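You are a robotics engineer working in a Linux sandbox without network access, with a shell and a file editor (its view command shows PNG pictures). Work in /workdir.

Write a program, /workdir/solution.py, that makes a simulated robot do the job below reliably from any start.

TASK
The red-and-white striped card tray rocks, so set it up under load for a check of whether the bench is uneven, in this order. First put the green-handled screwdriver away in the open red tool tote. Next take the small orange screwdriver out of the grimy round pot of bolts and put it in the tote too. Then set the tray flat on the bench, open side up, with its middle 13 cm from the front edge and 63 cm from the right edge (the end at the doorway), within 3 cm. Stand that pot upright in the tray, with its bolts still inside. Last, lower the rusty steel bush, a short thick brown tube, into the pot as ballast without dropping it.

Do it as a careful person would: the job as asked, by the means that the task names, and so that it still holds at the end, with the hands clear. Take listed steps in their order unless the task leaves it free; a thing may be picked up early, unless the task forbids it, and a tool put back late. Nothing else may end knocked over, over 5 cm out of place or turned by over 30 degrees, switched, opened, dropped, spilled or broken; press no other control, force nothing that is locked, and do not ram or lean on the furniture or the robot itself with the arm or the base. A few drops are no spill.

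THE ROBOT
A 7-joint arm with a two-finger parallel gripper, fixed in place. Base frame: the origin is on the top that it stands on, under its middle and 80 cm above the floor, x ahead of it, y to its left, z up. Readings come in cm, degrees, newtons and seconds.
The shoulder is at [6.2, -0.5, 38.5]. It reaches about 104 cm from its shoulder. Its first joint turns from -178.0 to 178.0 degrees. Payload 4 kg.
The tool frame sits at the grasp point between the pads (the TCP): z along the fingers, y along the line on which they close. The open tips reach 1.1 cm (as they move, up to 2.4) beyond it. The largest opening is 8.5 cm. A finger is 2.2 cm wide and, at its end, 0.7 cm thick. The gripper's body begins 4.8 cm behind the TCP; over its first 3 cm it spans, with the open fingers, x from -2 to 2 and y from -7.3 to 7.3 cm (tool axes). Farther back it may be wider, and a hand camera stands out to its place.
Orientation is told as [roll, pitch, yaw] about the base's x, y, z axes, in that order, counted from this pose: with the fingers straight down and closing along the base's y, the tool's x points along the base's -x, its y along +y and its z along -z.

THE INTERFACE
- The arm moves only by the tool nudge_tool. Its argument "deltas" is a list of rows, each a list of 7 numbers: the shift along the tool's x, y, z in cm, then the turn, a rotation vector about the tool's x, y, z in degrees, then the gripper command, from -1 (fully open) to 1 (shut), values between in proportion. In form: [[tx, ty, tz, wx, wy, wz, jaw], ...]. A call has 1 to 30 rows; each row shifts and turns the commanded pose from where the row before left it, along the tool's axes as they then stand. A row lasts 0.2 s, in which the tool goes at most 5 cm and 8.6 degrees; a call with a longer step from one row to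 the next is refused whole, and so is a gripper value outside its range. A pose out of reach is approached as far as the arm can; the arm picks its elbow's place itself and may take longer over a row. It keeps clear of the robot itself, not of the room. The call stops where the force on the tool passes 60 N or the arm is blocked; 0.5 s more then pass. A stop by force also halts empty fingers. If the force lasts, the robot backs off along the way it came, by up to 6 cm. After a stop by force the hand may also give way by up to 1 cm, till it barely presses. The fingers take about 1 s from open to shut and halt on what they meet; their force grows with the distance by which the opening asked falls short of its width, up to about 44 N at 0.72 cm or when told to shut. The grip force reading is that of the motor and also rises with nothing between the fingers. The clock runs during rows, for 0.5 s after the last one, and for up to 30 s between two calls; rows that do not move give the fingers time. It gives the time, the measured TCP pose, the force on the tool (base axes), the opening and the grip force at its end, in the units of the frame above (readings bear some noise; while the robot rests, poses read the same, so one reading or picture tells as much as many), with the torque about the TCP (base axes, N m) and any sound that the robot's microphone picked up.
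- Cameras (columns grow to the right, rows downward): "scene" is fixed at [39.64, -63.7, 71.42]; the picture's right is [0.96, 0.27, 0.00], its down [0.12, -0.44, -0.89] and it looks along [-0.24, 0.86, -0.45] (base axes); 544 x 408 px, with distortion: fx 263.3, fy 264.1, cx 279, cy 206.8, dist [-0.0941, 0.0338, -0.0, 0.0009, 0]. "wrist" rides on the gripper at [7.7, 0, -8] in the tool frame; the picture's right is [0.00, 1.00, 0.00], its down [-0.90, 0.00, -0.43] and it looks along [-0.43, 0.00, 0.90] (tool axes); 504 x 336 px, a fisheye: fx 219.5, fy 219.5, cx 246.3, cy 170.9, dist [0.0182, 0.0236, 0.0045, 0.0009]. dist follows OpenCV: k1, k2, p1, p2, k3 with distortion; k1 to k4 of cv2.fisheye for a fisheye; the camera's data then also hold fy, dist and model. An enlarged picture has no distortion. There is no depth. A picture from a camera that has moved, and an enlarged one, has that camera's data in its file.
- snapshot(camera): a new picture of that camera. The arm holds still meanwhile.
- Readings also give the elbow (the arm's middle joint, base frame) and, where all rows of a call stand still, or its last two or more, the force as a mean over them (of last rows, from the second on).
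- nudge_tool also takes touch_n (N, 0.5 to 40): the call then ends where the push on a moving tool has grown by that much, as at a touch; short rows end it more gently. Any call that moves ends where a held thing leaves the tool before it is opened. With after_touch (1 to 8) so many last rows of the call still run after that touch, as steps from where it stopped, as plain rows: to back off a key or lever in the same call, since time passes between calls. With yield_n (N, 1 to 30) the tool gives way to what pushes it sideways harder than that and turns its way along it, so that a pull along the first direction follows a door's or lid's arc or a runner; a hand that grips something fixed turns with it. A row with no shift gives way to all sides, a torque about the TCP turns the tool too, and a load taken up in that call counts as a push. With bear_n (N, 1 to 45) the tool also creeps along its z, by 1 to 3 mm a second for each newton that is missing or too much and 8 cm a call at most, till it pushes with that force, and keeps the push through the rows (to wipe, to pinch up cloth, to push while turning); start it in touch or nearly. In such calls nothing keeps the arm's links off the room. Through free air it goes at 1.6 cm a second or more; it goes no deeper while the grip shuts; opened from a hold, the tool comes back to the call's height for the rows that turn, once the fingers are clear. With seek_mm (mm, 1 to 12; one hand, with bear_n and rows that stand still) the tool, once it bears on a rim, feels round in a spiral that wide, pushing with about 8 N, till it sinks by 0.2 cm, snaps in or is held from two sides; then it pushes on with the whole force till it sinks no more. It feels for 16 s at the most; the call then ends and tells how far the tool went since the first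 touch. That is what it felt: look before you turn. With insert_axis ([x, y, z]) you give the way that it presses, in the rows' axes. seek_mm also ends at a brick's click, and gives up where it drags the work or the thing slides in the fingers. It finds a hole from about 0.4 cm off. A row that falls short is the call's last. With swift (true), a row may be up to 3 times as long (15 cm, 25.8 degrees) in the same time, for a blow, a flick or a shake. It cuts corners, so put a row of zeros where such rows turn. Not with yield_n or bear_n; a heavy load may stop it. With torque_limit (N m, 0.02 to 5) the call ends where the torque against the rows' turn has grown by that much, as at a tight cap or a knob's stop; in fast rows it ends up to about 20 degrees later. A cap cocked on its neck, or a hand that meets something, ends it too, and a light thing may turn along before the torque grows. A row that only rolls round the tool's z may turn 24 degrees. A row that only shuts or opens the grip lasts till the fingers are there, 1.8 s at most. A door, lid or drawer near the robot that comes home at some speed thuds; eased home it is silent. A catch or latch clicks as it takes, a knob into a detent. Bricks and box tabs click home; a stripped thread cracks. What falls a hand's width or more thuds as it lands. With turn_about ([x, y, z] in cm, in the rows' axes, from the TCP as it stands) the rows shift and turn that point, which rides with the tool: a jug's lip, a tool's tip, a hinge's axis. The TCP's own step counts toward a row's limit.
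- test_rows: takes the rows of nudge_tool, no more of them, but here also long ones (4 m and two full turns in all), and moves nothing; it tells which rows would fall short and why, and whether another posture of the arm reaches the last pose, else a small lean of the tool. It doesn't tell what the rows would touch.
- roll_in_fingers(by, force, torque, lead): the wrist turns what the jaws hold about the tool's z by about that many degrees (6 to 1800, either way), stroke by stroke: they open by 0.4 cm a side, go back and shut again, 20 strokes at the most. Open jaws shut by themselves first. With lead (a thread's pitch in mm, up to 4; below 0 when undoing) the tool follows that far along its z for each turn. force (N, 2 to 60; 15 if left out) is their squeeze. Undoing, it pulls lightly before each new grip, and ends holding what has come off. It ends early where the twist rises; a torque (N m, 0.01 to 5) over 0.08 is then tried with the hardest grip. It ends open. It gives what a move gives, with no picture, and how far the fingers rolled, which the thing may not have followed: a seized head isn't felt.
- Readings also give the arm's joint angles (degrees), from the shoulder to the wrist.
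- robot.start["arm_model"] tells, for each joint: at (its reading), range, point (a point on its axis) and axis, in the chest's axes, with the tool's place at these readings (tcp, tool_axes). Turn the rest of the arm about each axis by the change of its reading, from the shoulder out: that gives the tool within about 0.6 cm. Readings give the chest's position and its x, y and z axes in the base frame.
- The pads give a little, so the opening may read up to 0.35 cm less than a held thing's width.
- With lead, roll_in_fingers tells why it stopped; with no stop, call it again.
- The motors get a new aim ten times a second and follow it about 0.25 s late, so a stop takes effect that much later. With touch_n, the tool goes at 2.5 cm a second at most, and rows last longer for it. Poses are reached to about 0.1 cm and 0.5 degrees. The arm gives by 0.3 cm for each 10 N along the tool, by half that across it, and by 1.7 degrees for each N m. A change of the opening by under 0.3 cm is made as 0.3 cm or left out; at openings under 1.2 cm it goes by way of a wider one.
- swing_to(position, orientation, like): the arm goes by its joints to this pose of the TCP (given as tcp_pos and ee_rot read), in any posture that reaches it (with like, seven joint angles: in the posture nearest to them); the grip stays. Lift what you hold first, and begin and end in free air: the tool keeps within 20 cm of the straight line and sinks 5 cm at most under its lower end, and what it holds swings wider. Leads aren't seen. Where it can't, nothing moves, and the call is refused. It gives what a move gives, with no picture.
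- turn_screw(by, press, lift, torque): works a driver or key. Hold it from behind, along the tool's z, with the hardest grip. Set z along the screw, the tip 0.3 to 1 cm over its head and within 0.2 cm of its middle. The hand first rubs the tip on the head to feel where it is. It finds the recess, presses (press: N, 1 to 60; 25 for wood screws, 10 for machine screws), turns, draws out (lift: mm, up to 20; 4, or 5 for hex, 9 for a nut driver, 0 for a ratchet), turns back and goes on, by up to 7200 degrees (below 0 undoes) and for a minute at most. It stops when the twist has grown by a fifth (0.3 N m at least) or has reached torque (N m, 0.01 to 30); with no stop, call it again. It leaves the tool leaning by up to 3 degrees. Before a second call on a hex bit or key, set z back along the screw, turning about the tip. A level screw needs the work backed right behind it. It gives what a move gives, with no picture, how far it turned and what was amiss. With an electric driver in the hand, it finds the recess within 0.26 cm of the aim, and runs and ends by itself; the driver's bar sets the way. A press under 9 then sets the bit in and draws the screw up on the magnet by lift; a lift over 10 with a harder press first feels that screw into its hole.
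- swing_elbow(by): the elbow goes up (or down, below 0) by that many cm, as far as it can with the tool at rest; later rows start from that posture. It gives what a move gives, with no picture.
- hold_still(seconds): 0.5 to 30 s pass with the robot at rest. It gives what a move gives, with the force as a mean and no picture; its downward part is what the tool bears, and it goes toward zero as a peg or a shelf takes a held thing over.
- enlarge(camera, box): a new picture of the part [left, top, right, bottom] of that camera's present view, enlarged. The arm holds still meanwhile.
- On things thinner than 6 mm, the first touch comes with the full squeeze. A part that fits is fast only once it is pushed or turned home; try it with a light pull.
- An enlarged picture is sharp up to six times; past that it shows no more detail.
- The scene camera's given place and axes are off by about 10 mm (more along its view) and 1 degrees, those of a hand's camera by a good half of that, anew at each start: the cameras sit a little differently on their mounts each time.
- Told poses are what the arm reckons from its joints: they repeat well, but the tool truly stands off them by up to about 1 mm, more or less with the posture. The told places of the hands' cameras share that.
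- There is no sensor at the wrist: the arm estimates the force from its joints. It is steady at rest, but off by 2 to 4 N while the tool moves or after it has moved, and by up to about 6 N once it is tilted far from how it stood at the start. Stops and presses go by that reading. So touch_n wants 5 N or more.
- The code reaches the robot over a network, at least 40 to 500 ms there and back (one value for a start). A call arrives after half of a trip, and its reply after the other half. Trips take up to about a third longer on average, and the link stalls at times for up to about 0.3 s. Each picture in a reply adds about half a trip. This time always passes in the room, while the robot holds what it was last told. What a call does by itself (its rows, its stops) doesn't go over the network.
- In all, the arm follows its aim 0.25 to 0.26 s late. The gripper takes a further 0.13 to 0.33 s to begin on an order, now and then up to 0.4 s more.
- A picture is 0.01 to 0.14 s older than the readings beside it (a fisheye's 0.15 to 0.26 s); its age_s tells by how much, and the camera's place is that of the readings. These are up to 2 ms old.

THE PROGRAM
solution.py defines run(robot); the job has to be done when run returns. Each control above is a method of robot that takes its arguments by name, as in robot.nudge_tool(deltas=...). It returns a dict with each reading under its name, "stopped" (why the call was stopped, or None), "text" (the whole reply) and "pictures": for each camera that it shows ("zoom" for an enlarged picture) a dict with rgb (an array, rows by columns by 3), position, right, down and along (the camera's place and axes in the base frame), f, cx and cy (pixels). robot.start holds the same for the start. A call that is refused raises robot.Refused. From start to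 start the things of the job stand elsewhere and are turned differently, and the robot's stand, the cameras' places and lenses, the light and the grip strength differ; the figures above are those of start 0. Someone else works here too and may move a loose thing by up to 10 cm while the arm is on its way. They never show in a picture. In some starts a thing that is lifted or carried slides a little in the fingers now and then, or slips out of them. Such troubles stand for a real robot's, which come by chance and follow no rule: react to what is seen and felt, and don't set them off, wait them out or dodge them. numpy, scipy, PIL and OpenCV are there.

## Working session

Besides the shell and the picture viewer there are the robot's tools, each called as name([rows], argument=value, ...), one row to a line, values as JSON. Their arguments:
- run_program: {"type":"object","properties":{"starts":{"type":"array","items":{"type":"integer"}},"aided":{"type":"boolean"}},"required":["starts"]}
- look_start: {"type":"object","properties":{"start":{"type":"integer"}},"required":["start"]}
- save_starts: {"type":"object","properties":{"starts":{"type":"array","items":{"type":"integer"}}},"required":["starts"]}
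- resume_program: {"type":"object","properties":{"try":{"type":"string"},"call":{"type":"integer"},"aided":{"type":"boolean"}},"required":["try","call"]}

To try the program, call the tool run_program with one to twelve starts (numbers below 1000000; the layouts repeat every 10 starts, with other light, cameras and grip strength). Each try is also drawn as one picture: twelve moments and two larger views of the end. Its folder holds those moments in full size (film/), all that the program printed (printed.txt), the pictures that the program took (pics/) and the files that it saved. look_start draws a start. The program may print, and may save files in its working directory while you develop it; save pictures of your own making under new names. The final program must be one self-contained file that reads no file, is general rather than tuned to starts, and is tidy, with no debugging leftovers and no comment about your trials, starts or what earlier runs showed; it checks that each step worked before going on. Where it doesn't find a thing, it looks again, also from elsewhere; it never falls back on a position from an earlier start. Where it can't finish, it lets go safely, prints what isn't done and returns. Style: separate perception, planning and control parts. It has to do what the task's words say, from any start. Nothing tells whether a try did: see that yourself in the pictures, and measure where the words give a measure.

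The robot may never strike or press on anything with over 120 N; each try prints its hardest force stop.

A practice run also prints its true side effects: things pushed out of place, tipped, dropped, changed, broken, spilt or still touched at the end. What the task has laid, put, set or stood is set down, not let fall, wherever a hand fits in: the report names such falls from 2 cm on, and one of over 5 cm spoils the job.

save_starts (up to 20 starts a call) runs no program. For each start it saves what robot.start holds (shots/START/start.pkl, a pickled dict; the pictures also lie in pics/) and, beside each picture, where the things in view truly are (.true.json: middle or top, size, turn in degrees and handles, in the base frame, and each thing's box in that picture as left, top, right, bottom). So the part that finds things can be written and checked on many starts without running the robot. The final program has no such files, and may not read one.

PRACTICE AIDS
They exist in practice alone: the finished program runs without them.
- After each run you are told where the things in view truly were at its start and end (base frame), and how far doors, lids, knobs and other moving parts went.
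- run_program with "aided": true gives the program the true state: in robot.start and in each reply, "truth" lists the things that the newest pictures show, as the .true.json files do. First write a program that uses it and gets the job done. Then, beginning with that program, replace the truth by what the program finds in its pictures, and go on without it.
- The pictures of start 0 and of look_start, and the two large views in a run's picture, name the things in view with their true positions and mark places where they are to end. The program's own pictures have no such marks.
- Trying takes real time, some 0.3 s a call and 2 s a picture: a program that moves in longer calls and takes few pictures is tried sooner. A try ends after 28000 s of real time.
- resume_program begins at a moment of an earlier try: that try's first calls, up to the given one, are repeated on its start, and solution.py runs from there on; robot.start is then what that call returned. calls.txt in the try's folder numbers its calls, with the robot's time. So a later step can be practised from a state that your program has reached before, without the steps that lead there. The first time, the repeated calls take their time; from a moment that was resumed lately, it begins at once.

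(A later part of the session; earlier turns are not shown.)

```bash
cd /workdir; grep -B6 -A8 "find_tray card tray v\[[0-9]*, [0-9]*\] .*e0.51" runs/014_start309/log.txt | cut -c1-200; grep "find_tray" runs/027_start2004/log.txt runs/027_start2007/log.txt| cut -c1-190
```

```text
   #76 nudge 6  t160.7 p[80.14, -6.58, 25.67] r[-22.2, -9.9, 87.1] F[0.7, 1.4, -0.2] w8.51/0.1 q [53, -1, 56, -14, 51, -78]  
 find_screwdriver green screwdriver v[10, 11] [ 89.56  -3.82   2.28  53.34 104.33   0.  ] e0.53 c1.00 s1.00 ERR [ 0.32  0.11 -0.57] tyaw 56.0 ttilt 30/104 0.9s
LOCATE (orange screwdriver)
   #79 nudge 10  t166.1 p[62.27, 6.37, 20.36] r[17.2, 23.3, 96.9] F[1.8, 1.5, -2.0] w8.51/0.2 q [62, 16, 48, 6, 90, -100]  
   #82 nudge 8  t170.0 p[52.81, -1.33, 22.77] r[-15.4, -1.2, 87.1] F[1.7, 0.6, -0.2] w8.51/0.0 q [26, 4, 114, -6, 25, -85]  
 find_screwdriver orange screwdriver v[12, 13] [ 57.88  -3.28   4.56 -51.09 122.54   0.  ] e0.61 c0.81 s1.00 ERR [0.16 0.01 0.06] tyaw 15.0 ttilt 58/123 0.7s
 find_tray card tray v[12, 13] [  36.89   -7.84    0.   -179.77    0.      0.  ] e0.51 c0.72 s0.39 ERR [-3.71 -3.74 -0.05] tyaw 90.0 ttilt 0/0 0.6s
PUT_AWAY (orange screwdriver)
 tote_path (orange screwdriver) -> (0.45, 0.86, (F([84.78  9.87 27.5 ] z[ 0.5   0.07 -0.86]), F([84.78  9.87 17.5 ] z[ 0.5   0.07 -0.86]), F([83.1   8.78 14.62] z[ 0.41 -0.08 -0.91]), F([85.67  6.76 1
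TAKE_HOLD (orange screwdriver, Grasp([57.89 -3.29  5.8 ] z[-0.01  0.01 -1.  ] x[-0.63  0.78  0.01] c0.0))
   #85 nudge 30  t181.6 p[56.36, -2.74, 17.21] r[5.5, 2.1, -118.7] F[0.6, 0.7, 1.0] w8.51/0.1 q [44, -34, 98, 36, 42, 34]  
   #86 nudge 12  t184.7 p[57.86, -3.41, 14.78] r[0.1, 0.6, -51.4] F[0.2, 0.8, -0.7] w8.51/0.0 q [57, -50, 88, 48, 58, 96]  
   #87 swing 0  t186.8 p[57.87, -3.41, 14.78] r[0.0, 0.6, -51.4] F[0.0, 2.1, 1.9] w8.51/0.1 q [47, -18, 89, 17, 47, 119]  
   #88 nudge 2  t189.1 p[57.87, -3.42, 14.79] r[0.0, 0.5, -51.4] F[0.1, 2.1, 1.7] w3.31/0.0 q [47, -18, 89, 17, 47, 119]  
   #89 nudge 9 10 t191.6 p[57.92, -3.32, 10.2] r[0.0, 0.6, -51.4] F[-0.6, -1.3, 0.8] w3.31/0.0 q [52, -16, 90, 19, 41, 118]  
runs/027_start2004/log.txt: find_tray card tray v[1, 2, 5] [ 21.07  24.19   0.   -45.19   0.     0.  ] e0.69 c0.65 s1.00 ERR [-0.83 -0.61 -0.05] tyaw 135.0 ttilt 0/0 1.4s
runs/027_start2004/log.txt: find_tray card tray v[18, 19] [ 21.85  24.91   0.   134.9    0.     0.  ] e0.81 c0.65 s1.00 ERR [-0.05  0.11 -0.05] tyaw 135.0 ttilt 0/0 0.7s
runs/027_start2004/log.txt: find_tray card tray v[27, 28] [ 21.26  24.31   0.   -44.9    0.     0.  ] e0.77 c0.72 s1.00 ERR [-0.64 -0.49 -0.05] tyaw 135.0 ttilt 0/0 0.7s
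runs/027_start2004/log.txt: find_tray card tray v[36, 37] [ 32.22  33.62   0.   -45.05   0.     0.  ] e0.75 c0.73 s1.00 ERR [-0.58 -0.48 -0.05] tyaw 135.0 ttilt 0/0 0.7s
runs/027_start2004/log.txt: find_tray card tray v[43, 44] [ 31.86  33.27   0.   134.51   0.     0.  ] e0.66 c0.62 s1.00 ERR [-0.04  0.07 -0.05] tyaw 135.0 ttilt 0/0 0.6s
runs/027_start2004/log.txt: find_tray card tray v[52, 53] [ 31.73  33.2    0.   134.32   0.     0.  ] e0.63 c0.61 s1.00 ERR [0.03 0.1  0.05] tyaw 134.0 ttilt 0/0 0.6s
runs/027_start2007/log.txt: find_tray card tray v[1, 2, 5] [ 22.61  16.11   0.   -45.02   0.     0.  ] e0.70 c0.68 s1.00 ERR [-0.69 -0.69 -0.05] tyaw 135.0 ttilt 0/0 1.7s
runs/027_start2007/log.txt: find_tray card tray v[18, 19] [ 23.43  16.8    0.   134.88   0.     0.  ] e0.83 c0.69 s1.00 ERR [ 0.13  0.   -0.05] tyaw 135.0 ttilt 0/0 0.8s
runs/027_start2007/log.txt: find_tray card tray v[27, 28] [ 23.41  16.8    0.   134.9    0.     0.  ] e0.82 c0.67 s1.00 ERR [ 0.11 -0.   -0.05] tyaw 135.0 ttilt 0/0 0.7s
runs/027_start2007/log.txt: find_tray card tray v[36, 37] [ 31.98  33.32   0.   -44.81   0.     0.  ] e0.78 c0.77 s1.00 ERR [-0.52 -0.58 -0.05] tyaw 135.0 ttilt 0/0 0.8s
runs/027_start2007/log.txt: find_tray card tray v[42, 43] [ 31.74  33.06   0.   134.5    0.     0.  ] e0.66 c0.63 s1.00 ERR [ 0.14  0.06 -0.05] tyaw 135.0 ttilt 0/0 0.6s
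runs/027_start2007/log.txt: find_tray card tray v[51, 52] [ 31.74  33.06   0.   134.57   0.     0.  ] e0.67 c0.64 s1.00 ERR [0.14 0.06 0.05] tyaw 135.0 ttilt 0/0 0.6s
```

```bash
cd /workdir && wc -l src/*.py && cat dev/build.sh && cat src/5_job.py
```

```text
  435 src/1_geometry.py
  529 src/2_perception.py
  345 src/3_planning.py
  105 src/4_control.py
  458 src/5_job.py
 1872 total
#!/bin/bash
cd /workdir
cat src/[1-5]_*.py > solution.py
if [ "$1" != final ]; then cat dev/tail.py >> solution.py; fi
if [ -n "$2" ]; then cat $2 >> solution.py; fi
python3 -m py_compile solution.py && wc -l solution.py
# =====================================================================================
# THE JOB: look, plan, act and check, step by step
# =====================================================================================

class Scout:
    """Takes the camera about and keeps what is known of the room up to date."""
    NUDGE = 13.0  # how far from its last place a thing is looked for first
    SWING = (-100.0, 50.0)  # the azimuths between which the arm can swing by its joints, clear of the mast
    SPINS = (-30.0, 90.0)  # how far the wrist may stay wound up for a look; below that, it leans towards the mast

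    def __init__(self, arm, planner):
        self.arm, self.planner, self.world, self.camera = arm, planner, planner.world, Camera(arm)

    def travel(self, tool):
        self.arm.follow(self.planner.route(self.arm.tool, tool), Arm.BRISK)
        self.arm.right_elbow()

    def look(self, target, span, distance, slants, spin=None):
        """Views of a round patch of the bench, one at each slant."""
        views = []
        for slant in slants:
            wound = np.clip(self.planner.kinematics.spin(self.arm.tool), *self.SPINS) if spin is None else spin
            self.travel(self.planner.viewpoint(target, distance, slant, wound))
            views.append(self.camera.shoot(target + ring(span, 0, 12)))
        return views

    def swing_out(self, azimuth):
        """Bring the arm, in its usual posture, high over the bench, the camera facing away from the robot."""
        now, azimuth = azimuth_of(self.arm.tool[:3, 3]), np.clip(azimuth, *self.SWING)
        if now != np.clip(now, *self.SWING):
            back = frame(np.zeros(3), turn(UP, np.clip(now, *self.SWING) - now))
            self.arm.feel_along([back @ self.arm.tool], Arm.STEADY)
        tool = frame(60 * heading(azimuth) + 45 * UP, turn(heading(azimuth - 90), 25) @ fingers_down(azimuth))
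        self.arm.swing(tool, self.planner.kinematics.joints(tool)[0])

    def unflip_wrist(self):
        if self.arm.wrist_is_flipped:
            azimuth = azimuth_of(self.arm.tool[:3, 3])
            self.travel(frame(55 * heading(azimuth) + 42 * UP, self.arm.tool[:3, :3]))
            self.swing_out(azimuth)

    def spot_tote(self):
        """Swing the camera about till a large red thing shows."""
        azimuths = [azimuth_of(self.arm.tool[:3, 3]), *np.linspace(*self.SWING[::-1], 4)]
        for _ in range(8):
            azimuth = np.clip(azimuths.pop(0) if azimuths else 0.0, *self.SWING)
            self.swing_out(azimuth)
            view = self.camera.shoot(65 * heading(azimuth) + ring(55, 0, 12))
            middle, area = red_patch(view)
            if area > 400 and abs(wrap(azimuth_of(middle) - azimuth)) < 20:
                return view, middle * (1, 1, 0)
            if area > 100:
                azimuths.insert(0, azimuth_of(middle))
        raise Setback("the tool tote is nowhere in sight")

    def survey(self):
        """Calibrate the camera, and find the tote, the bench's edges and the things on the bench."""
        first, rough = self.spot_tote()
        along, across = heading(azimuth_of(rough)), heading(azimuth_of(rough) + 90)
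        strip = self.look(50 * along, 30, 46, [-0.25 * across], 100)
        strip += self.look(44 * along, 30, 48, [0.18 * along], 0)
        views = [first]
        for side in (-1, 1):
            views += self.look(rough, 32, 52, [0.3 * side * across - 0.45 * along], -50 * side)
        strip += self.look(50 * along, 30, 46, [0.25 * across], -100)  # last, to come round the mast from afar
        views += strip
        self.camera.mount, agreeing = calibrate_mount(views)
        if agreeing < 100 or not self.note(TOTE, views, rough, 18):
            raise Setback("the tool tote can't be made out")
        bench, score = find_bench(views, self.world.poses[TOTE])
        if score < 0.42:
            raise Setback("the bench's edges can't be made out")
        self.world.set_bench(bench)
        self.camera.gains = colour_balance(strip, bench)
        for view in strip:
            view.set_gains(self.camera.gains)
        for shape in (TRAY, POT, BUSH, GREEN, ORANGE):
            self.note(shape, strip, 48 * along, 36)

    def note(self, shape, views, centre, radius):
        """Take down a thing's pose if the views show it near a place. Tells whether they do."""
        sighting = find(shape, views, centre, radius)
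        if sighting is None and shape is BUSH and POT in self.world.poses:
            sighting = find_bush_in_pot(views, self.world.poses[POT])
        if sighting is not None:
            self.world.poses[shape] = sighting.pose
        return sighting is not None

    def close_look(self, shape, pose):
        """Two views of a thing from either side of it."""
        tote = self.world.poses[TOTE]
        if shape is not TOTE and Tote.holds(tote, pose):
            side = np.sign(to_local(tote, pose[:3])[1]) * heading(tote[YAW] + 90)
            return self.look(pose[:3], 13, 34, [out * side - 0.4 * heading(tote[YAW]) for out in (0.02, 0.45)])
        slant = 0.36 * heading(self.world.bench.azimuth if shape in (POT, BUSH) else pose[YAW] + 90)
        slant *= np.sign(slant @ (self.arm.tool[:3, 3] - pose[:3])) or 1
        middle = to_base(pose, 4 * UP) if shape is GREEN else pose[:3]
        span, distance = {TOTE: (32, 52), TRAY: (14, 28), GREEN: (14, 28)}.get(shape, (10, 28))
        return self.look(middle, span, distance, [slant, -slant])

    def inspect(self, shape):
        """Look closely for a thing at its last place, and again if it isn't quite there. Gives the views, or None."""
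        for _ in range(3):
            expected = self.world.poses[shape]
            views = self.close_look(shape, expected)
            if not self.note(shape, views, expected[:3], self.NUDGE):
                return None
            if np.linalg.norm(self.world.poses[shape][:3] - expected[:3]) < 3.5:
                break
        return views

    def search(self, shape, spot):
        """Look widely for a thing round a spot, then closely. Gives the close views, or None."""
        slant = 0.3 * heading(self.world.bench.azimuth + 90)
        found = self.note(shape, self.look(spot, 24, 42, [slant, -slant]), spot, 24)
        return self.inspect(shape) if found else None

    def seek(self, shape):
        """Close views of a thing that is near its last place, or None."""
        last = self.world.poses.get(shape)
        return None if last is None else self.inspect(shape) or self.search(shape, last[:3] * (1, 1, 0))

    def locate(self, shape):
        """Close views of a thing, wherever along the bench it is."""
        views = self.seek(shape)
        for front, right in itertools.product((12.0, 35.0), (62.0, 40.0, 84.0, 20.0)):
            views = views or self.search(shape, self.world.bench.point(right, front))
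        if views is None:
            raise Setback(f"the {shape.name} can't be found")
        return views

    def refresh(self, shapes):
        """Find each of some things afresh, in the views of the one before where these show it."""
        views = None
        for shape in shapes:
            last = self.world.poses.get(shape)
            if views is None or last is None or not self.note(shape, views, last[:3], 2.0):
                views = self.locate(shape)

    def keep_track(self, views):
        """Follow the things that some views show to be gone from their places."""
        for shape in (TRAY, POT, BUSH):
            if shape in self.world.poses:
                there = assess(shape, views, frame_of(self.world.poses[shape]))
                if there.seen > 0.5 and there.edges < 0.45:
                    self.note(shape, views, there.pose[:3], self.NUDGE)

    def glance(self, shape, behind=None):
        """Find a thing again from where the hand is, leaving out what is hidden. Tells how far it has moved."""
        pose = self.world.poses[shape]
        outline = ring(shape.reach + 3, 0, 12) if shape in (TOTE, TRAY) else 1.3 * shape.surface()
        view = self.camera.shoot(to_base(pose, outline))
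        if behind is not None:
            view.hide_behind(behind)
        sighting = find_again(shape, view, pose, self.NUDGE if shape in (TOTE, TRAY) else 3.0)
        if not (sighting.score > 0.5 if shape in SCREWDRIVERS else convincing(shape, sighting)):
            raise Setback(f"the {shape.name} isn't where it was")
        self.world.poses[shape] = sighting.pose
        return np.linalg.norm(sighting.pose[:3] - pose[:3])

    def in_hand(self, shape, expected):
        """How the held thing sits in the hand."""
        tool = self.arm.tool
        view = self.camera.shoot(carried(tool @ expected, 1.2 * shape.surface()))
        sighting = find_in_hand(shape, view, tool, expected, self.arm.opening)
        return np.linalg.inv(tool) @ sighting.at if convincing(shape, sighting) else expected


class Handler:
    """Picks things up, carries them and sets them down, checking as it goes. Goals are frames of the thing."""

    def __init__(self, scout):
        self.scout, self.arm, self.planner, self.world = scout, scout.arm, scout.planner, scout.world
        self.held = self.grasp = self.origin = self.in_hand = None
        self.way_out = []  # tool poses that lead back to free air

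    @property
    def at(self):
        return self.arm.tool @ self.in_hand

    def tool_for(self, at):
        return at @ np.linalg.inv(self.in_hand)

    def thread(self, path, touch):
        """Feel the way through a tight place, and remember the way back."""
        for waypoint in path:
            self.way_out.append(self.arm.tool)
            self.arm.follow([waypoint], Arm.SLOW, touch)

    def withdraw(self):
        while self.way_out:
            self.arm.follow(self.way_out[-1:], Arm.SLOW, touch=15)
            self.way_out.pop()

    def take_hold(self, shape, grasp):
        self.grasp, self.in_hand = grasp, np.linalg.inv(grasp.tool) @ frame_of(self.world.poses[shape])
        self.scout.travel(backed_off(grasp.tool, Planner.APPROACH))
        self.arm.set_opening(grasp.opening)
        self.thread([backed_off(grasp.tool, 4.5)], touch=10)
        if self.scout.glance(shape) > 0.7:
            raise Setback(f"the {shape.name} has been moved")
        self.origin = frame_of(self.world.poses[shape])
        self.thread([self.tool_for(self.origin)], touch=10)
        self.arm.set_opening(0.0)
        if not grasp.fits(self.arm.opening):
            self.arm.set_opening(max(grasp.opening, self.arm.opening + 1.0))
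            raise Setback(f"the fingers missed the {shape.name}")
        self.held, self.way_out = shape, []

    def pick_up(self, shape, grasp):
        self.take_hold(shape, grasp)
        self.arm.follow([shifted(self.arm.tool, 1.2 * UP)], Arm.SLOW)

    def check_grip(self):
        """Make sure that the thing is still in the fingers; if not, it is to be looked for below them."""
        self.arm.settle()
        if not self.grasp.fits(self.arm.opening):
            shape, self.held = self.held, None
            self.world.poses[shape] = pose_of(resting(shape, self.at, self.at[:3, 3] * (1, 1, 0)))
            raise Setback(f"the {shape.name} slipped out of the fingers")

    def has_slid(self):
        """Check the hold, and tell whether it has changed. A screwdriver is seen end on, so its grip alone tells."""
        self.check_grip()
        if self.held in SCREWDRIVERS:
            return False
        before, self.in_hand = self.in_hand, self.scout.in_hand(self.held, self.in_hand)
        return np.greater(separation(before, self.in_hand), (0.6, 6.0)).any()

    def carry(self, goal):
        """Bring the held thing to above a goal, planning anew whenever it has slid in the fingers."""
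        room = 4.0 if self.held in SCREWDRIVERS else 1.2
        for _ in range(6):
            for rise, *leg in self.planner.carry(self.held, self.in_hand, self.arm.tool, self.tool_for(goal), room):
                self.arm.follow([rise], Arm.STEADY)
                if self.has_slid():
                    break
                for waypoint in leg:
                    self.arm.follow([waypoint], Arm.STEADY)
                    self.arm.right_elbow()
            else:
                if not self.has_slid():
                    return
        raise Setback(f"the {self.held.name} keeps sliding in the fingers")

    def glance(self, shape):
        return self.scout.glance(shape, carried(self.at, self.held.surface()))

    def lower(self, goal, creep):
        """Go down to a goal, creeping over the last of the way, till the thing rests. Tells how far short that is."""
        tool = self.tool_for(goal)
        self.way_out.append(self.arm.tool)
        if (self.arm.tool - tool)[2, 3] > creep:
            self.arm.feel_along([shifted(tool, creep * UP)], Arm.SLOW, touch=10)
        for _ in range(2):  # a touch that comes early is tried a second time
            self.arm.feel_along([shifted(tool, -0.5 * UP)], Arm.CREEP, touch=6)
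            if (self.arm.tool - tool)[2, 3] < 0.5:
                break
        self.check_grip()
        return (self.arm.tool - tool)[2, 3]

    def let_go(self, straight_back=True):
        self.world.poses[self.held], opening = pose_of(self.at), self.arm.opening + self.grasp.play
        self.held = self.grasp = None
        if straight_back:
            self.way_out = [backed_off(self.arm.tool, Planner.APPROACH)]
        self.arm.set_opening(opening)
        self.withdraw()
        self.arm.set_opening(Hand.MAX_OPENING)

    def set_down(self, goal, creep=0.8, allowed=0.8):
        """Set the thing down from above its goal, unless it meets something by more than is allowed too early."""
        self.arm.follow([self.tool_for(shifted(goal, (self.at - goal)[2, 3] * UP))], Arm.SLOW)
        if self.lower(goal, creep) > allowed:
            raise Setback(f"something is in the way of the {self.held.name}")
        self.let_go()

    def recover(self):
        """Get the hand back into free air, open, with what it held set down where it came from."""
        if self.grasp is not None:
            self.planner.failed.append(self.grasp.tool)
        for last_resort in (False, False, True):
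            with contextlib.suppress(Setback):
                if self.held is not None:
                    self.check_grip()
                if last_resort and self.held is not None:
                    self.origin = resting(self.held, self.at, self.at[:3, 3] * (1, 1, 0))
                else:
                    self.withdraw()
                    if self.held is not None:
                        self.carry(self.origin)
                if self.held is not None:
                    self.set_down(self.origin, allowed=np.inf)
                self.grasp = None
                return self.arm.set_opening(Hand.MAX_OPENING)


class Job:
    TRAY_FROM_RIGHT, TRAY_FROM_FRONT = 63.0, 13.0
    TURNS = (0, -30, 30, -60, 60, -90, 90)  # by which a round thing may be turned on its way
    STEPS = ("green screwdriver in the tote", "orange screwdriver in the tote", "tray at its place",
             "pot upright in the tray", "bush in the pot")
    MOVES, SETBACKS = 30, 6  # the most moves in all, and the most setbacks in a row

    def __init__(self, robot):
        self.world = World()
        self.planner = Planner(Kinematics(robot.start), self.world)
        self.scout = Scout(Arm(robot), self.planner)
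        self.hand = Handler(self.scout)
        self.done = 0  # how many of the steps have been seen to be done
        self.laid_in_tote = set()

    # ---- what is to be so

    @property
    def target(self):
        return self.world.bench.point(self.TRAY_FROM_RIGHT, self.TRAY_FROM_FRONT)

    def is_put_away(self, shape):
        """Look for a screwdriver. One that was felt to reach the tote's floor may be hidden under the bar."""
        views = self.scout.seek(shape) if shape in self.laid_in_tote else self.scout.locate(shape)
        if views is None:
            return True
        self.scout.keep_track(views)
        return self.world.inside(shape, TOTE)

    def tray_is_set(self):
        return np.linalg.norm(self.world.poses[TRAY][:3] - self.target) < 2.2

    def pot_is_seated(self):
        pot = self.world.poses[POT]
        return self.world.inside(POT, TRAY) and pot[Z] < Tray.FLOOR + 0.5 and tilt_of(pot) < 4.0

    # ---- the moves

    def put_away(self, shape):
        hand = self.hand
        self.laid_in_tote.discard(shape)
        hand.grasp = grasp = self.planner.grasp(shape)[0]
        in_hand = np.linalg.inv(grasp.tool) @ frame_of(self.world.poses[shape])
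        path = self.planner.tote_entry(shape, in_hand, grasp.width + grasp.play, grasp.tool)
        hand.pick_up(shape, grasp)
        hand.carry(path[1] @ in_hand)
        for _ in range(3):
            if hand.glance(TOTE) < 0.5:
                break
            path = self.planner.tote_entry(shape, in_hand, grasp.width + grasp.play, path[0])
            hand.carry(path[1] @ in_hand)
        hand.way_out = [path[0]]
        hand.thread([*path[1:-1], between(path[-2], path[-1], [0.8])[0]], touch=12)
        if hand.lower(path[-1] @ in_hand, np.inf) > 2.0:
            raise Setback(f"the {shape.name} didn't reach the tote's floor")
        self.laid_in_tote.add(shape)
        hand.let_go(straight_back=False)

    def move(self, shape, spots, turns):
        grasp, goal = self.planner.transfer(shape, spots, turns)
        self.hand.pick_up(shape, grasp)
        self.hand.carry(goal)
        self.hand.set_down(goal)

    def park(self, shape, tray_goal):
        """Set a thing aside that is in the tray's way."""
        self.move(shape, self.planner.parking_spots(shape, tray_goal), self.TURNS)

    def set_tray(self):
        goal, in_the_way = self.planner.tray_goal(self.target)
        if in_the_way:
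            self.park(in_the_way[0], goal)
        elif self.world.inside(POT, TRAY) or self.world.inside(BUSH, TRAY):
            self.slide_tray(frame_of(goal))
        else:
            self.move(TRAY, [goal[:3]], [goal[YAW] - self.world.poses[TRAY][YAW]])

    def slide_tray(self, goal):
        """A tray with a load in it is too heavy to lift by a wall, so it is drawn along the bench."""
        hand, load = self.hand, [shape for shape in (POT, BUSH) if self.world.inside(shape, TRAY)]
        hand.take_hold(TRAY, self.planner.grasp(TRAY)[0])
        hand.arm.feel_along([shifted(hand.tool_for(goal), 0.1 * UP)], Arm.SLOW, touch=30)
        for shape in load:
            self.world.poses[shape] = pose_of(hand.at @ np.linalg.inv(hand.origin) @ frame_of(self.world.poses[shape]))
        hand.let_go()

    def stand_pot(self):
        hand = self.hand
        if self.world.inside(BUSH, TRAY) and not self.world.inside(BUSH, POT):
            return self.park(BUSH, self.world.poses[TRAY])
        grasp, goal = self.planner.transfer(POT, [self.world.poses[TRAY][:3] + Tray.FLOOR * UP], self.TURNS)
        hand.pick_up(POT, grasp)
        hand.carry(goal)
        if hand.glance(TRAY) > 2.0 or not self.tray_is_set():
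            raise Setback("the card tray has been moved")
        goal[:2, 3] = self.world.poses[TRAY][:2]
        *entry, seated = self.planner.tray_entry(goal, hand.arm.tool)
        hand.thread([hand.tool_for(at) for at in entry], touch=10)
        if hand.lower(seated, np.inf) > 0.7:
            raise Setback("the pot didn't reach the tray's floor")
        hand.let_go()

    def lower_bush(self):
        hand = self.hand
        views = self.scout.locate(POT)
        pot = self.world.poses[POT]
        grasp, goal = self.planner.transfer(BUSH, self.planner.bush_spots(find_bolts(views, pot)), self.TURNS)
        hand.pick_up(BUSH, grasp)
        hand.carry(self.planner.pot_entry(goal)[0])
        if hand.glance(POT) > 1.0:
            raise Setback("the pot has been moved")
        goal[:2, 3] += (self.world.poses[POT] - pot)[:2]
        hand.thread([hand.tool_for(at) for at in self.planner.pot_entry(goal)], touch=10)
        hand.lower(goal, np.inf)
        hand.let_go()

    # ---- the order of things

    def next_move(self, look_for_tote):
        """Look at what matters now, and give the move that comes next; None when all is done."""
        if self.world.bench is None:
            return self.scout.survey
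        with contextlib.suppress(Setback):
            self.scout.unflip_wrist()
        for shape in SCREWDRIVERS[self.done:]:
            if look_for_tote:
                self.scout.locate(TOTE)
            if not self.is_put_away(shape):
                return functools.partial(self.put_away, shape)
            self.done, look_for_tote = self.done + 1, False
        self.done = len(SCREWDRIVERS)
        self.scout.refresh((TRAY, POT, BUSH))
        for is_done, move in ((self.tray_is_set(), self.set_tray), (self.pot_is_seated(), self.stand_pot),
                              (self.world.inside(BUSH, POT), self.lower_bush)):
            if not is_done:
                return move
            self.done += 1
        return None

    def do(self):
        """Work till all steps are done or there is no way on. Gives the steps that are left."""
        setbacks = 0
        for _ in range(self.MOVES):
            try:
                move = self.next_move(look_for_tote=setbacks > 0)
                if move is None:
                    break
                move()
                setbacks = 0
            except Setback as setback:
                print(f"Setback: {setback}")
                self.hand.recover()
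                setbacks += 1
                if setbacks == self.SETBACKS:
                    break
        return self.STEPS[self.done:]


def run(robot):
    left = Job(robot).do()
    print("Not done: " + "; ".join(left) if left else "The job is done.")
```

```bash
cd /workdir && cat src/3_planning.py src/4_control.py
```

```text
# =====================================================================================
# PLANNING: poses in, tool poses and paths out
# =====================================================================================

class Setback(Exception):
    """Something went wrong that a fresh look and another attempt may mend."""


@dataclass
class Grasp:
    tool: np.ndarray
    width: float  # of what comes between the pads
    opening: float  # on the way in
    cost: float

    @property
    def play(self):
        """By how much the fingers open to let go."""
        return 1.5 if self.width < 1.0 else 1.0

    def fits(self, opening):
        """Whether fingers that have shut to this opening hold what they were meant to."""
        return 0.4 * self.width < opening < self.width + 0.7


def rod_grasps(pose, width, slants):
    """Grasps across a round thing that lies or leans, with the fingers slanted towards its tip."""
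    way = axes_of(pose)[:, 2]
    down = unit(way * way[2] - UP)
    for slant, roll, bite in itertools.product(slants, (0, -12, 12, -25, 25), (1.2, 1.0, 0.8, 0.6, 0.4, 0.2)):
        below = turn(way, roll) @ down
        axes = turn(np.cross(below, way), slant) @ np.column_stack([-way, np.cross(way, below), below])
        cost = abs(slant - slants[0]) / 8 + abs(roll) / 12 + 2 * (1.2 - bite)
        yield Grasp(backed_off(frame(pose[:3], axes), Hand.tip(width) - bite), width, width + 1.8, cost)


def wall_grasps(pose, point, outward, cost):
    """Both ways to pinch an upright wall, with the fingertips at a point in the thing's own frame."""
    for side in (-90, 90):
        tips = frame_of(pose) @ frame(point, fingers_down(outward + side))
        yield Grasp(backed_off(tips, Hand.tip(0.0)), 0.3, 2.4, cost)


def tray_grasps(pose):
    for outward, along in itertools.product((0, 90, 180, 270), (0.0, -2.5, 2.5)):
        point = heading(outward) * np.r_[Tray.FOOT, 0] + along * heading(outward + 90) + 0.75 * UP
        yield from wall_grasps(pose, point, outward, abs(along) / 2 + (3.0 if outward % 180 == 0 else 0.0))


def pot_grasps(pose):
    for outward in np.arange(0.0, 360.0, 15.0):
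        yield from wall_grasps(pose, Pot.RADIUS * heading(outward) + (Pot.HEIGHT - 3.0) * UP, outward, 0.0)


def bush_grasps(pose):
    width = 2 * BUSH.radius
    if tilt_of(pose) > 45:
        for end in (pose, pose + 180 * np.eye(6)[YAW]):
            yield from rod_grasps(end, width, (0,))
        return
    for side, (height, cost) in itertools.product(np.arange(0.0, 360.0, 15.0), ((0.5, 0.0), (1.7, 4.0))):
        tips = frame_of(pose) @ frame(height * UP, fingers_down(side))
        yield Grasp(backed_off(tips, Hand.tip(width)), width, width + 2.2, cost)


def grasps_of(shape, pose):
    if shape in SCREWDRIVERS:
        return list(rod_grasps(pose, 2 * shape.radius, (32, 26, 20, 14)))
    return list({TRAY: tray_grasps, POT: pot_grasps, BUSH: bush_grasps}[shape](pose))


def resting(shape, at, spot):
    """A thing's frame, turned as little as can be, when it rests level on a spot."""
    level = UP if at[2, 2] > 0.7 else unit(at[:3, 2] * (1, 1, 0))
    at = frame(spot, aligning(at[:3, 2], level) @ at[:3, :3])
    return shifted(at, (spot[2] - carried(at, shape.surface())[:, 2].min()) * UP)


class World:
    """What is known of the room."""

    def __init__(self):
        self.bench = None
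        self.poses = {STAND: np.zeros(6)}

    def set_bench(self, bench):
        self.bench = bench
        self.poses[FLAT_CLUTTER] = self.poses[TALL_CLUTTER] = np.r_[bench.corner, bench.azimuth, 0, 0]

    def inside(self, thing, holder):
        return thing in self.poses and holder in self.poses and holder.holds(self.poses[holder], self.poses[thing])

    def gap(self, frames, points, ignore=()):
        """For each frame, how near the points that ride with it come to anything on the bench."""
        points = carried(frames, points)
        gaps = np.full(points.shape[:-2], 10.0)
        for shape, pose in self.poses.items():
            if shape not in ignore:
                gaps = np.minimum(gaps, shape.distance(to_local(pose, points)).min(axis=-1))
        return gaps


class Planner:
    APPROACH = 9.0  # a grasp is approached along the fingers from this far

    # Tool poses, in the tote's frame, that thread the hand in between a wall and the carrying bar.
    TOTE_ENTRY = np.array([(-5.0, -8.6, 17.5, -142, 19, -156), (-6.5, -7.4, 14.7, -145, 21, -168),
                           (-8.5, -5.0, 11.8, -114, 38, -160), (-5.0, -4.6, 3.9, -105, 21, -155)])

    def __init__(self, kinematics, world):
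        self.kinematics, self.world = kinematics, world
        self.failed = []  # tool poses of grasps that came to nothing

    # ---- the empty hand

    def route(self, start, goal):
        """Waypoints that take the empty hand to a pose, over whatever is in the way."""
        middle = between(start, goal, [0.5])[0]
        spins = self.kinematics.spin(np.array([start, middle, goal]))
        if abs(wrap(spins[1] - spins[::2].mean())) > 90:
            middle[:3, :3] = middle[:3, :3] @ turn(UP, 180)  # the short way round would cross the wrist's stop
        for height in (0, 18, 24, 30, 36):
            path = [start] + [shifted(f, max(height - f[2, 3], 0) * UP) for f in (start, middle, goal)] + [goal]
            if self.world.gap(sampled(path[1:-1], 10)[1:-1], Hand.points(Hand.MAX_OPENING)).min() > 2.0:
                break
        return path[1:]

    def viewpoint(self, target, distance, slant, spin):
        """A tool pose, with the wrist wound up by about spin, at which the camera looks down on a target.

        slant is the camera's offset from the target for each unit of height; it gives way to the arm's reach.
        """
        tools, costs, downs = [], [], [fingers_down(side) for side in range(0, 360, 10)]
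        for inward in np.arange(-0.96, 1.3, 0.12):
            sight = -unit(UP + slant - inward * heading(azimuth_of(target)))
            axes = np.array([aligning(down @ Hand.SIGHT, sight) @ down for down in downs])
            for farther in (0, 5, 10):
                tools.extend(frame(target - (distance + farther) * sight - axes @ Hand.CAMERA, axes))
                costs.extend([500 * abs(inward) + 15 * farther] * len(axes))
        tools = np.array(tools)
        costs = np.array(costs) + np.abs(self.kinematics.spin(tools) - spin)
        costs += 25 * np.maximum(20 - self.kinematics.joints(tools)[0][:, 5], 0)  # a straight wrist tends to flip
        order = np.argsort(costs)
        for tool in tools[order[self.kinematics.comfort(tools)[order] > 5]]:
            if self.world.gap(tool, Hand.points(Hand.MAX_OPENING)) > 3.0:
                return tool
        raise Setback("there is no place to look from")

    def strain(self, tool, opening, ignore=()):
        """A cost for having the hand come to a pose along its fingers; infinite where it can't."""
        line = between(tool, backed_off(tool, self.APPROACH), [0.0, 0.15, 0.3, 0.6, 1.0])
        comfort = self.kinematics.comfort(line).min()
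        if comfort < -15 or carried(tool, Hand.points(opening))[:, 2].min() < 0.15:
            return np.inf
        gap = self.world.gap(line, Hand.points(opening), ignore).min()
        return np.inf if gap < 0.25 else 2 * max(1.5 - gap, 0) + max(10 - comfort, 0) / 5

    def grasp(self, shape, onward=lambda grasp: (0.0, None)):
        """The best grasp of a thing, and what goes with it: onward gives a further cost and its plan."""
        pose, best = self.world.poses[shape], (np.inf, None, None)
        ignore = (FLAT_CLUTTER,) if self.world.bench.measure(pose[:3])[1] > 22 else ()
        for grasp in sorted(grasps_of(shape, pose), key=lambda g: g.cost):
            cost = grasp.cost + self.strain(grasp.tool, grasp.opening, ignore) if grasp.cost < best[0] else np.inf
            if cost < best[0]:
                cost += sum(2.0 for tool in self.failed if np.less(separation(tool, grasp.tool), (1.5, 8.0)).all())
                further, plan = onward(grasp)
                best = min(best, (cost + further, grasp, plan), key=lambda option: option[0])
        if best[1] is None:
            raise Setback(f"there is no room to grasp the {shape.name}")
        return best[1:]

    # ---- moving a thing across the bench

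    def transfer(self, shape, spots, turns):
        """A grasp, and the frame in which the thing is to rest: on the first spot that will do, with one turn."""
        for spot in spots:
            with contextlib.suppress(Setback):
                return self.transfer_to(shape, spot, turns)
        raise Setback(f"there is no room to move the {shape.name}")

    def transfer_to(self, shape, spot, turns):
        start = frame_of(self.world.poses[shape])
        goals = [resting(shape, frame(spot, turn(UP, angle) @ start[:3, :3]), spot) for angle in turns]

        def onward(grasp):
            best = (np.inf, None)
            for angle, goal in zip(turns, goals):
                tool, cost = goal @ np.linalg.inv(start) @ grasp.tool, abs(angle) / 30
                if cost < best[0] and abs(self.kinematics.spin(tool) - self.kinematics.spin(grasp.tool)) < 180:
                    cost += self.strain(tool, grasp.width + grasp.play, (shape,))
                    best = min(best, (cost, goal), key=lambda option: option[0])
            return best
        return self.grasp(shape, onward)

    def carry(self, shape, in_hand, start, goal, room):
        """Level legs that keep a held thing low, with so much room under it, and end above the goal."""
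        distance, angle = separation(start, goal)
        line = between(start, goal, np.linspace(0, 1, 2 + int(distance + angle / 8)))
        load, hand = carried(in_hand, shape.surface()), Hand.points(3.0)
        undersides = carried(line, load)[..., 2].min(axis=1)
        height, needed, ignore = max(room, undersides[0]), [], (shape, STAND)
        for tool, underside in zip(line, undersides):
            while height < 30:
                lifted = shifted(tool, (height - underside) * UP)
                if (self.world.gap(shifted(lifted, (0.3 - room) * UP), load, ignore) > 0.3
                        and self.world.gap(lifted, hand, ignore) > 0.25):
                    break
                height += 0.3
            needed.append(height)
        legs, first = [], 0
        while first < len(line) - 1:
            height = max(needed[first:first + (4 if first == 0 else 12)])
            last = len(line) - 1 if height == needed[-1] else np.searchsorted(needed, height, "right") - 3
            legs.append([shifted(line[i], (height - undersides[i]) * UP) for i in (first, (first + last) // 2, last)])
            first = last
        return legs

    def tray_entry(self, seated, tool):
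        """The pot only just fits: frames that dip one edge into the tray, draw it to the wall and level it there."""
        side = heading(self.world.poses[TRAY][YAW] + 90)
        side *= 1 if side @ (seated - tool)[:3, 3] > 0 else -1  # away from the hand, the way that the pot sags
        pivot = np.r_[seated[:2, 3], Tray.HEIGHT] + POT.radius * side
        lean, level = turn(np.cross(UP, side), 10), shifted(seated, 0.8 * UP)
        dipped = frame(pivot - lean @ pivot, lean) @ level
        return [shifted(dipped, 2.0 * UP - 1.2 * side), shifted(dipped, -1.2 * side),
                *(shifted(at, 0.7 * side) for at in (dipped, level, seated))]

    def bush_spots(self, bolts):
        """Spots for the bush's foot, the best first.

        On the round shanks the bush would tip and roll the bolts over. So it is stood on their heads, backed by
        the wall, where that is firm; failing that, it goes where the least of the bolts is under it.
        """
        pot = self.world.poses[POT]
        bodies = np.reshape([to_base(bolt, BOLT.surface()) for bolt in bolts], (-1, 3))
        heads = np.reshape([to_base(bolt, BOLT_HEAD) for bolt in bolts], (-1, 3))

        def firmness(spot):
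            """How far off the bush may be till it tips inwards or misses a head, times the heads under it."""
            offsets = (heads - spot) * (1, 1, 0)
            reach = offsets @ heading(azimuth_of(pot[:3] - spot) + np.arange(-75, 76, 5)).T
            covered = BUSH.radius + 0.25 - np.linalg.norm(offsets, axis=1, keepdims=True)
            return np.minimum(reach, covered).max(axis=0, initial=0.0).min() * (covered > 0).sum()

        def crowding(spot):
            return np.maximum(BUSH.radius + 0.5 - np.linalg.norm((bodies - spot)[:, :2], axis=1), 0).sum()

        on_heads = max(to_base(pot, ring(Pot.BORE - BUSH.radius, Pot.FLOOR + BOLT_HEIGHT, 180)), key=firmness)
        on_floor = sorted(to_base(pot, np.vstack([ring(r, Pot.FLOOR, 12) for r in (1.4, 1.0)])), key=crowding)
        return [on_heads, *on_floor] if firmness(on_heads) > 0.4 else on_floor

    def pot_entry(self, goal):
        """Frames that take the bush down into the pot clear of the wall, then sideways to just above its goal."""
        pot = self.world.poses[POT]
        above = shifted(goal, (pot[Z] + Pot.FLOOR + BOLT_HEIGHT + 0.7 + BUSH.sections[0][1] - goal[2, 3]) * UP)
        clear = shifted(above, 0.7 * heading(azimuth_of(pot[:3] - goal[:3, 3])))
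        return [shifted(clear, (Pot.HEIGHT - BOLT_HEIGHT) * UP), clear, above]

    def tray_goal(self, target):
        """Where near the target the tray has the most room, and the things that are in its way there."""
        start, square = self.world.poses[TRAY], self.world.bench.azimuth + 90
        square = start[YAW] + wrap(square - start[YAW], 180)
        movable = [shape for shape in (BUSH, POT) if not self.world.inside(shape, TRAY)]

        def in_the_way(goal):
            sweep = [pose_of(f) for f in between(frame_of(start), frame_of(goal), np.linspace(0, 1, 12))]
            gaps = {s: [Tray.outside(to_local(p, to_base(self.world.poses[s], s.surface()))).min() for p in sweep]
                    for s in movable}
            return [s for s, gap in gaps.items() if min(gap) < min(1.0, gap[0] - 0.1) or gap[-1] < 1.4]

        offsets = [np.zeros(3)] + [r * heading(a) for r in (0.4, 0.8) for a in range(0, 360, 45)]
        goals = [np.r_[target + offset, square, 0, 0] for offset in offsets]
        return min(((goal, in_the_way(goal)) for goal in goals), key=lambda g: (POT in g[1], BUSH in g[1]))

    def parking_spots(self, shape, tray_goal):
        """Free spots on the front strip that the tray and the pot won't pass over, the nearest first."""
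        world, radius = self.world, shape.radius if tilt_of(self.world.poses[shape]) < 45 else shape.reach
        from_right, from_front = np.meshgrid(np.arange(5.0, 100.0), np.arange(radius + 2.5, 23.0 - radius))
        spots = world.bench.point(from_right.ravel(), from_front.ravel())
        gaps = world.gap(frame(spots, np.eye(3)), np.outer([1.0, 2.0, 5.0], UP), (shape, FLAT_CLUTTER))
        for tray in between(frame_of(world.poses[TRAY]), frame_of(tray_goal), np.linspace(0, 1, 12)):
            gaps = np.minimum(gaps, Tray.outside(to_local(pose_of(tray), spots)))
        if shape is BUSH and POT in world.poses:
            way = np.linspace(world.poses[POT][:3], tray_goal[:3], 12)
            gaps = np.minimum(gaps, np.linalg.norm(spots[:, None] - way, axis=2).min(axis=1) - Pot.RADIUS)
        gaps -= radius
        costs = np.linalg.norm(spots - world.poses[shape][:3], axis=1) + 8 * np.maximum(3.5 - gaps, 0)
        return peaks(spots[gaps > 1.5], -costs[gaps > 1.5], 5, 3.0)

    # ---- the way into the tote

    def tote_path(self, shape, in_hand, opening, waypoints):
        """Bend a way into the tote till hand and screwdriver have room. Gives its cost, the room and the path."""
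        tote = frame_of(self.world.poses[TOTE])
        inside = World()
        inside.poses = {s: p for s, p in self.world.poses.items() if s in (TOTE, GREEN, ORANGE) and s is not shape}
        hand, load = Hand.points(opening), carried(in_hand, shape.surface())
        hand, load = thinned(hand[hand[:, 2] > -20], 0.9), thinned(load, 0.7)
        ends = carried(in_hand, np.outer([shape.sections[0][0], shape.sections[-1][1]], UP))

        def path_of(changes):
            changes = changes.reshape(-1, 6)
            path = tote @ waypoints @ frame(changes[:, :3], Rotation.from_rotvec(changes[:, 3:] / 10).as_matrix())
            return [shifted(path[0], 10 * UP), *path]

        def shortfall(tools, points, margin):
            points = carried(tools, points)
            gaps = np.min([s.distance(to_local(p, points)) for s, p in inside.poses.items()], axis=0)
            return np.sqrt((np.maximum(margin - gaps, 0) ** 4).sum(axis=1) + 1e-9)

        def residuals(changes):
            tools = sampled(path_of(changes), 6)
            hand_low, load_low = (carried(tools, points)[..., 2].min(axis=1) - Tote.FLOOR for points in (hand, load))
            across = to_local(self.world.poses[TOTE], tools[:, :3, 3])[:, 1]
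            drops = carried(tools[-1], ends)[:, 2] - Tote.FLOOR - (shape.radius, shape.sections[-1][2])
            return np.concatenate([
                shortfall(tools, hand, 1.3), shortfall(tools, load, 0.9), 5 * np.maximum(0.3 - hand_low, 0),
                5 * np.maximum(-load_low, 0), [5 * load_low[-1]], np.maximum(drops - 1.2, 0),
                np.maximum(np.abs(across) - Tote.WIDE + 1.0, 0), np.maximum(-self.kinematics.comfort(tools), 0) / 5,
                0.03 * changes])

        fit = least_squares(residuals, np.zeros(6 * len(waypoints)), max_nfev=25, ftol=0.01)
        path = path_of(fit.x)
        return fit.cost, inside.gap(sampled(path, 12), Hand.points(opening)).min(), path

    def tote_entry(self, shape, in_hand, opening, start):
        """The way into the tote, by the side that the screwdriver is turned to if there is room."""
        tote, options = frame_of(self.world.poses[TOTE]), []
        for side, along in itertools.product((1, -1), (0.0, -3.0, -6.0, 3.0)):
            poses = self.TOTE_ENTRY * (1, side, 1, side, 1, side) + along * np.eye(6)[X]
            waypoints = frame(poses[:, :3], axes_of(poses))
            rod = carried(in_hand, shape.surface())
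            crowding = max(2.5 - self.world.gap(tote @ waypoints[-1], rod, (TOTE, shape)), 0)
            options.append((separation(start, tote @ waypoints[0])[1] / 30 + abs(along) / 10 + crowding, waypoints))
        plans = []
        for _, waypoints in sorted(options, key=lambda option: option[0]):
            plans.append(self.tote_path(shape, in_hand, opening, waypoints))
            if plans[-1][0] < 1.0:
                break
        plans = [plan for plan in plans if plan[0] < 6.0 and plan[1] > 0.45]
        if not plans:
            raise Setback(f"the {shape.name} won't go into the tote as it is held")
        return min(plans, key=lambda plan: plan[0])[2]


# =====================================================================================
# CONTROL: the only part that talks to the robot
# =====================================================================================

class Arm:
    LEVEL = np.diag([-1.0, 1.0, -1.0])  # the tool's axes at a told orientation of zero
    BRISK, STEADY, SLOW, CREEP = 4.5, 2.2, 0.5, 0.15  # paces, in cm for each row

    def __init__(self, robot):
        self.robot, self.reply, self.jaw = robot, robot.start, -1.0

    @property
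    def tool(self):
        axes = Rotation.from_euler("xyz", self.reply["ee_rot"], degrees=True).as_matrix() @ self.LEVEL
        return frame(np.array(self.reply["tcp_pos"], float), axes)

    @property
    def opening(self):
        return max(float(self.reply["gripper_width"]), 0.0)

    @property
    def wrist_is_flipped(self):
        return abs(self.reply["joint angles"][4]) > 110

    def call(self, control, **arguments):
        try:
            return getattr(self.robot, control)(**arguments)
        except self.robot.Refused as refusal:
            raise Setback(f"{control} was refused ({refusal})") from refusal

    def rows(self, path, pace):
        """Rows that follow a path; at the faster paces they ease out of each waypoint and into the next."""
        frames, eased = [self.tool], pace > self.SLOW
        for waypoint in path:
            distance, angle = separation(frames[-1], waypoint)
            steps = max(distance / pace, angle / min(8.0, 4.5 * pace))
            if steps > 0.01:
                fractions = np.linspace(0, 1, 1 + int(np.ceil(steps * (1.5 if eased else 1.0))))[1:]
                fractions = fractions ** 2 * (3 - 2 * fractions) if eased else fractions
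                frames.extend(between(frames[-1], waypoint, fractions))
        steps = [np.linalg.inv(a) @ b for a, b in zip(frames, frames[1:])]
        return [np.r_[step[:3, 3], Rotation.from_matrix(step[:3, :3]).as_rotvec(degrees=True), self.jaw].tolist()
                for step in steps]

    def feel_along(self, path, pace, touch=None):
        """Follow a path till it ends or the robot stops; tells whether it was followed to its end."""
        rows, options = self.rows(path, pace), {"touch_n": touch} if touch else {}
        for first in range(0, len(rows), 30):
            self.reply = self.call("nudge_tool", deltas=rows[first:first + 30], **options)
            if self.reply["stopped"]:
                return False
        distance, angle = separation(self.tool, path[-1])
        return distance < 0.6 and angle < 3.0

    def follow(self, path, pace, touch=None):
        if not self.feel_along(path, pace, touch):
            raise Setback(f"the arm stopped on its way ({self.reply['stopped'] or 'out of reach'})")

    def swing(self, tool, joints):
        """Go by the joints, in free air, to a pose in the posture nearest to the given one."""
        told = Rotation.from_matrix(tool[:3, :3] @ self.LEVEL).as_euler("xyz", degrees=True).tolist()
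        self.reply = self.call("swing_to", position=tool[:3, 3].tolist(), orientation=told, like=joints.tolist())

    def right_elbow(self):
        """Bring the elbow back up where it has drifted to a side; that is defined once the upper arm leans."""
        lean, drift = self.reply["joint angles"][1:3]
        if lean > 15 and 22 < abs(drift) < 90:
            with contextlib.suppress(Setback):
                self.reply = self.call("swing_elbow", by=25.0)

    def set_opening(self, opening):
        self.jaw = float(np.clip(1 - 2 * opening / Hand.MAX_OPENING, -1, 1))
        self.reply = self.call("nudge_tool", deltas=[[0.0] * 6 + [self.jaw]] * 2)

    def settle(self):
        self.reply = self.call("hold_still", seconds=0.5)


class Camera:
    """The hand's camera."""

    def __init__(self, arm):
        self.arm, self.mount, self.gains = arm, np.zeros(6), np.ones(3)
        lens = arm.reply["pictures"]["wrist"]
        self.focal, self.centre = lens["f"], np.array([lens["cx"], lens["cy"]])
        self.size = np.array(lens["rgb"].shape[1::-1])
        told = frame(np.array(lens["position"]), np.column_stack([lens["right"], lens["down"], lens["along"]]))
        self.on_tool = np.linalg.inv(arm.tool) @ told

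    def box_round(self, points):
        """The square of the fisheye picture that holds these points, as far as they are in it."""
        local = carried(np.linalg.inv(self.arm.tool @ self.on_tool), points)
        off_axis = np.minimum(np.arctan2(np.hypot(local[:, 0], local[:, 1]), local[:, 2]), 0.9)
        pixels = np.clip(self.centre + self.focal * off_axis[:, None] * unit(local[:, :2]), 0, self.size)
        half = np.clip(np.ptp(pixels, axis=0).max() / 2 + 6, 42, self.size.min() / 2)
        middle = np.clip((pixels.min(axis=0) + pixels.max(axis=0)) / 2, half, self.size - half)
        return [int(v) for v in (*(middle - half), *(middle + half))]

    def shoot(self, points):
        """A view of some points from where the hand is."""
        self.arm.settle()
        picture = self.arm.call("enlarge", camera="wrist", box=self.box_round(points))["pictures"]["zoom"]
        return View(picture, self.arm.tool, self.arm.opening, self.mount, self.gains)
```

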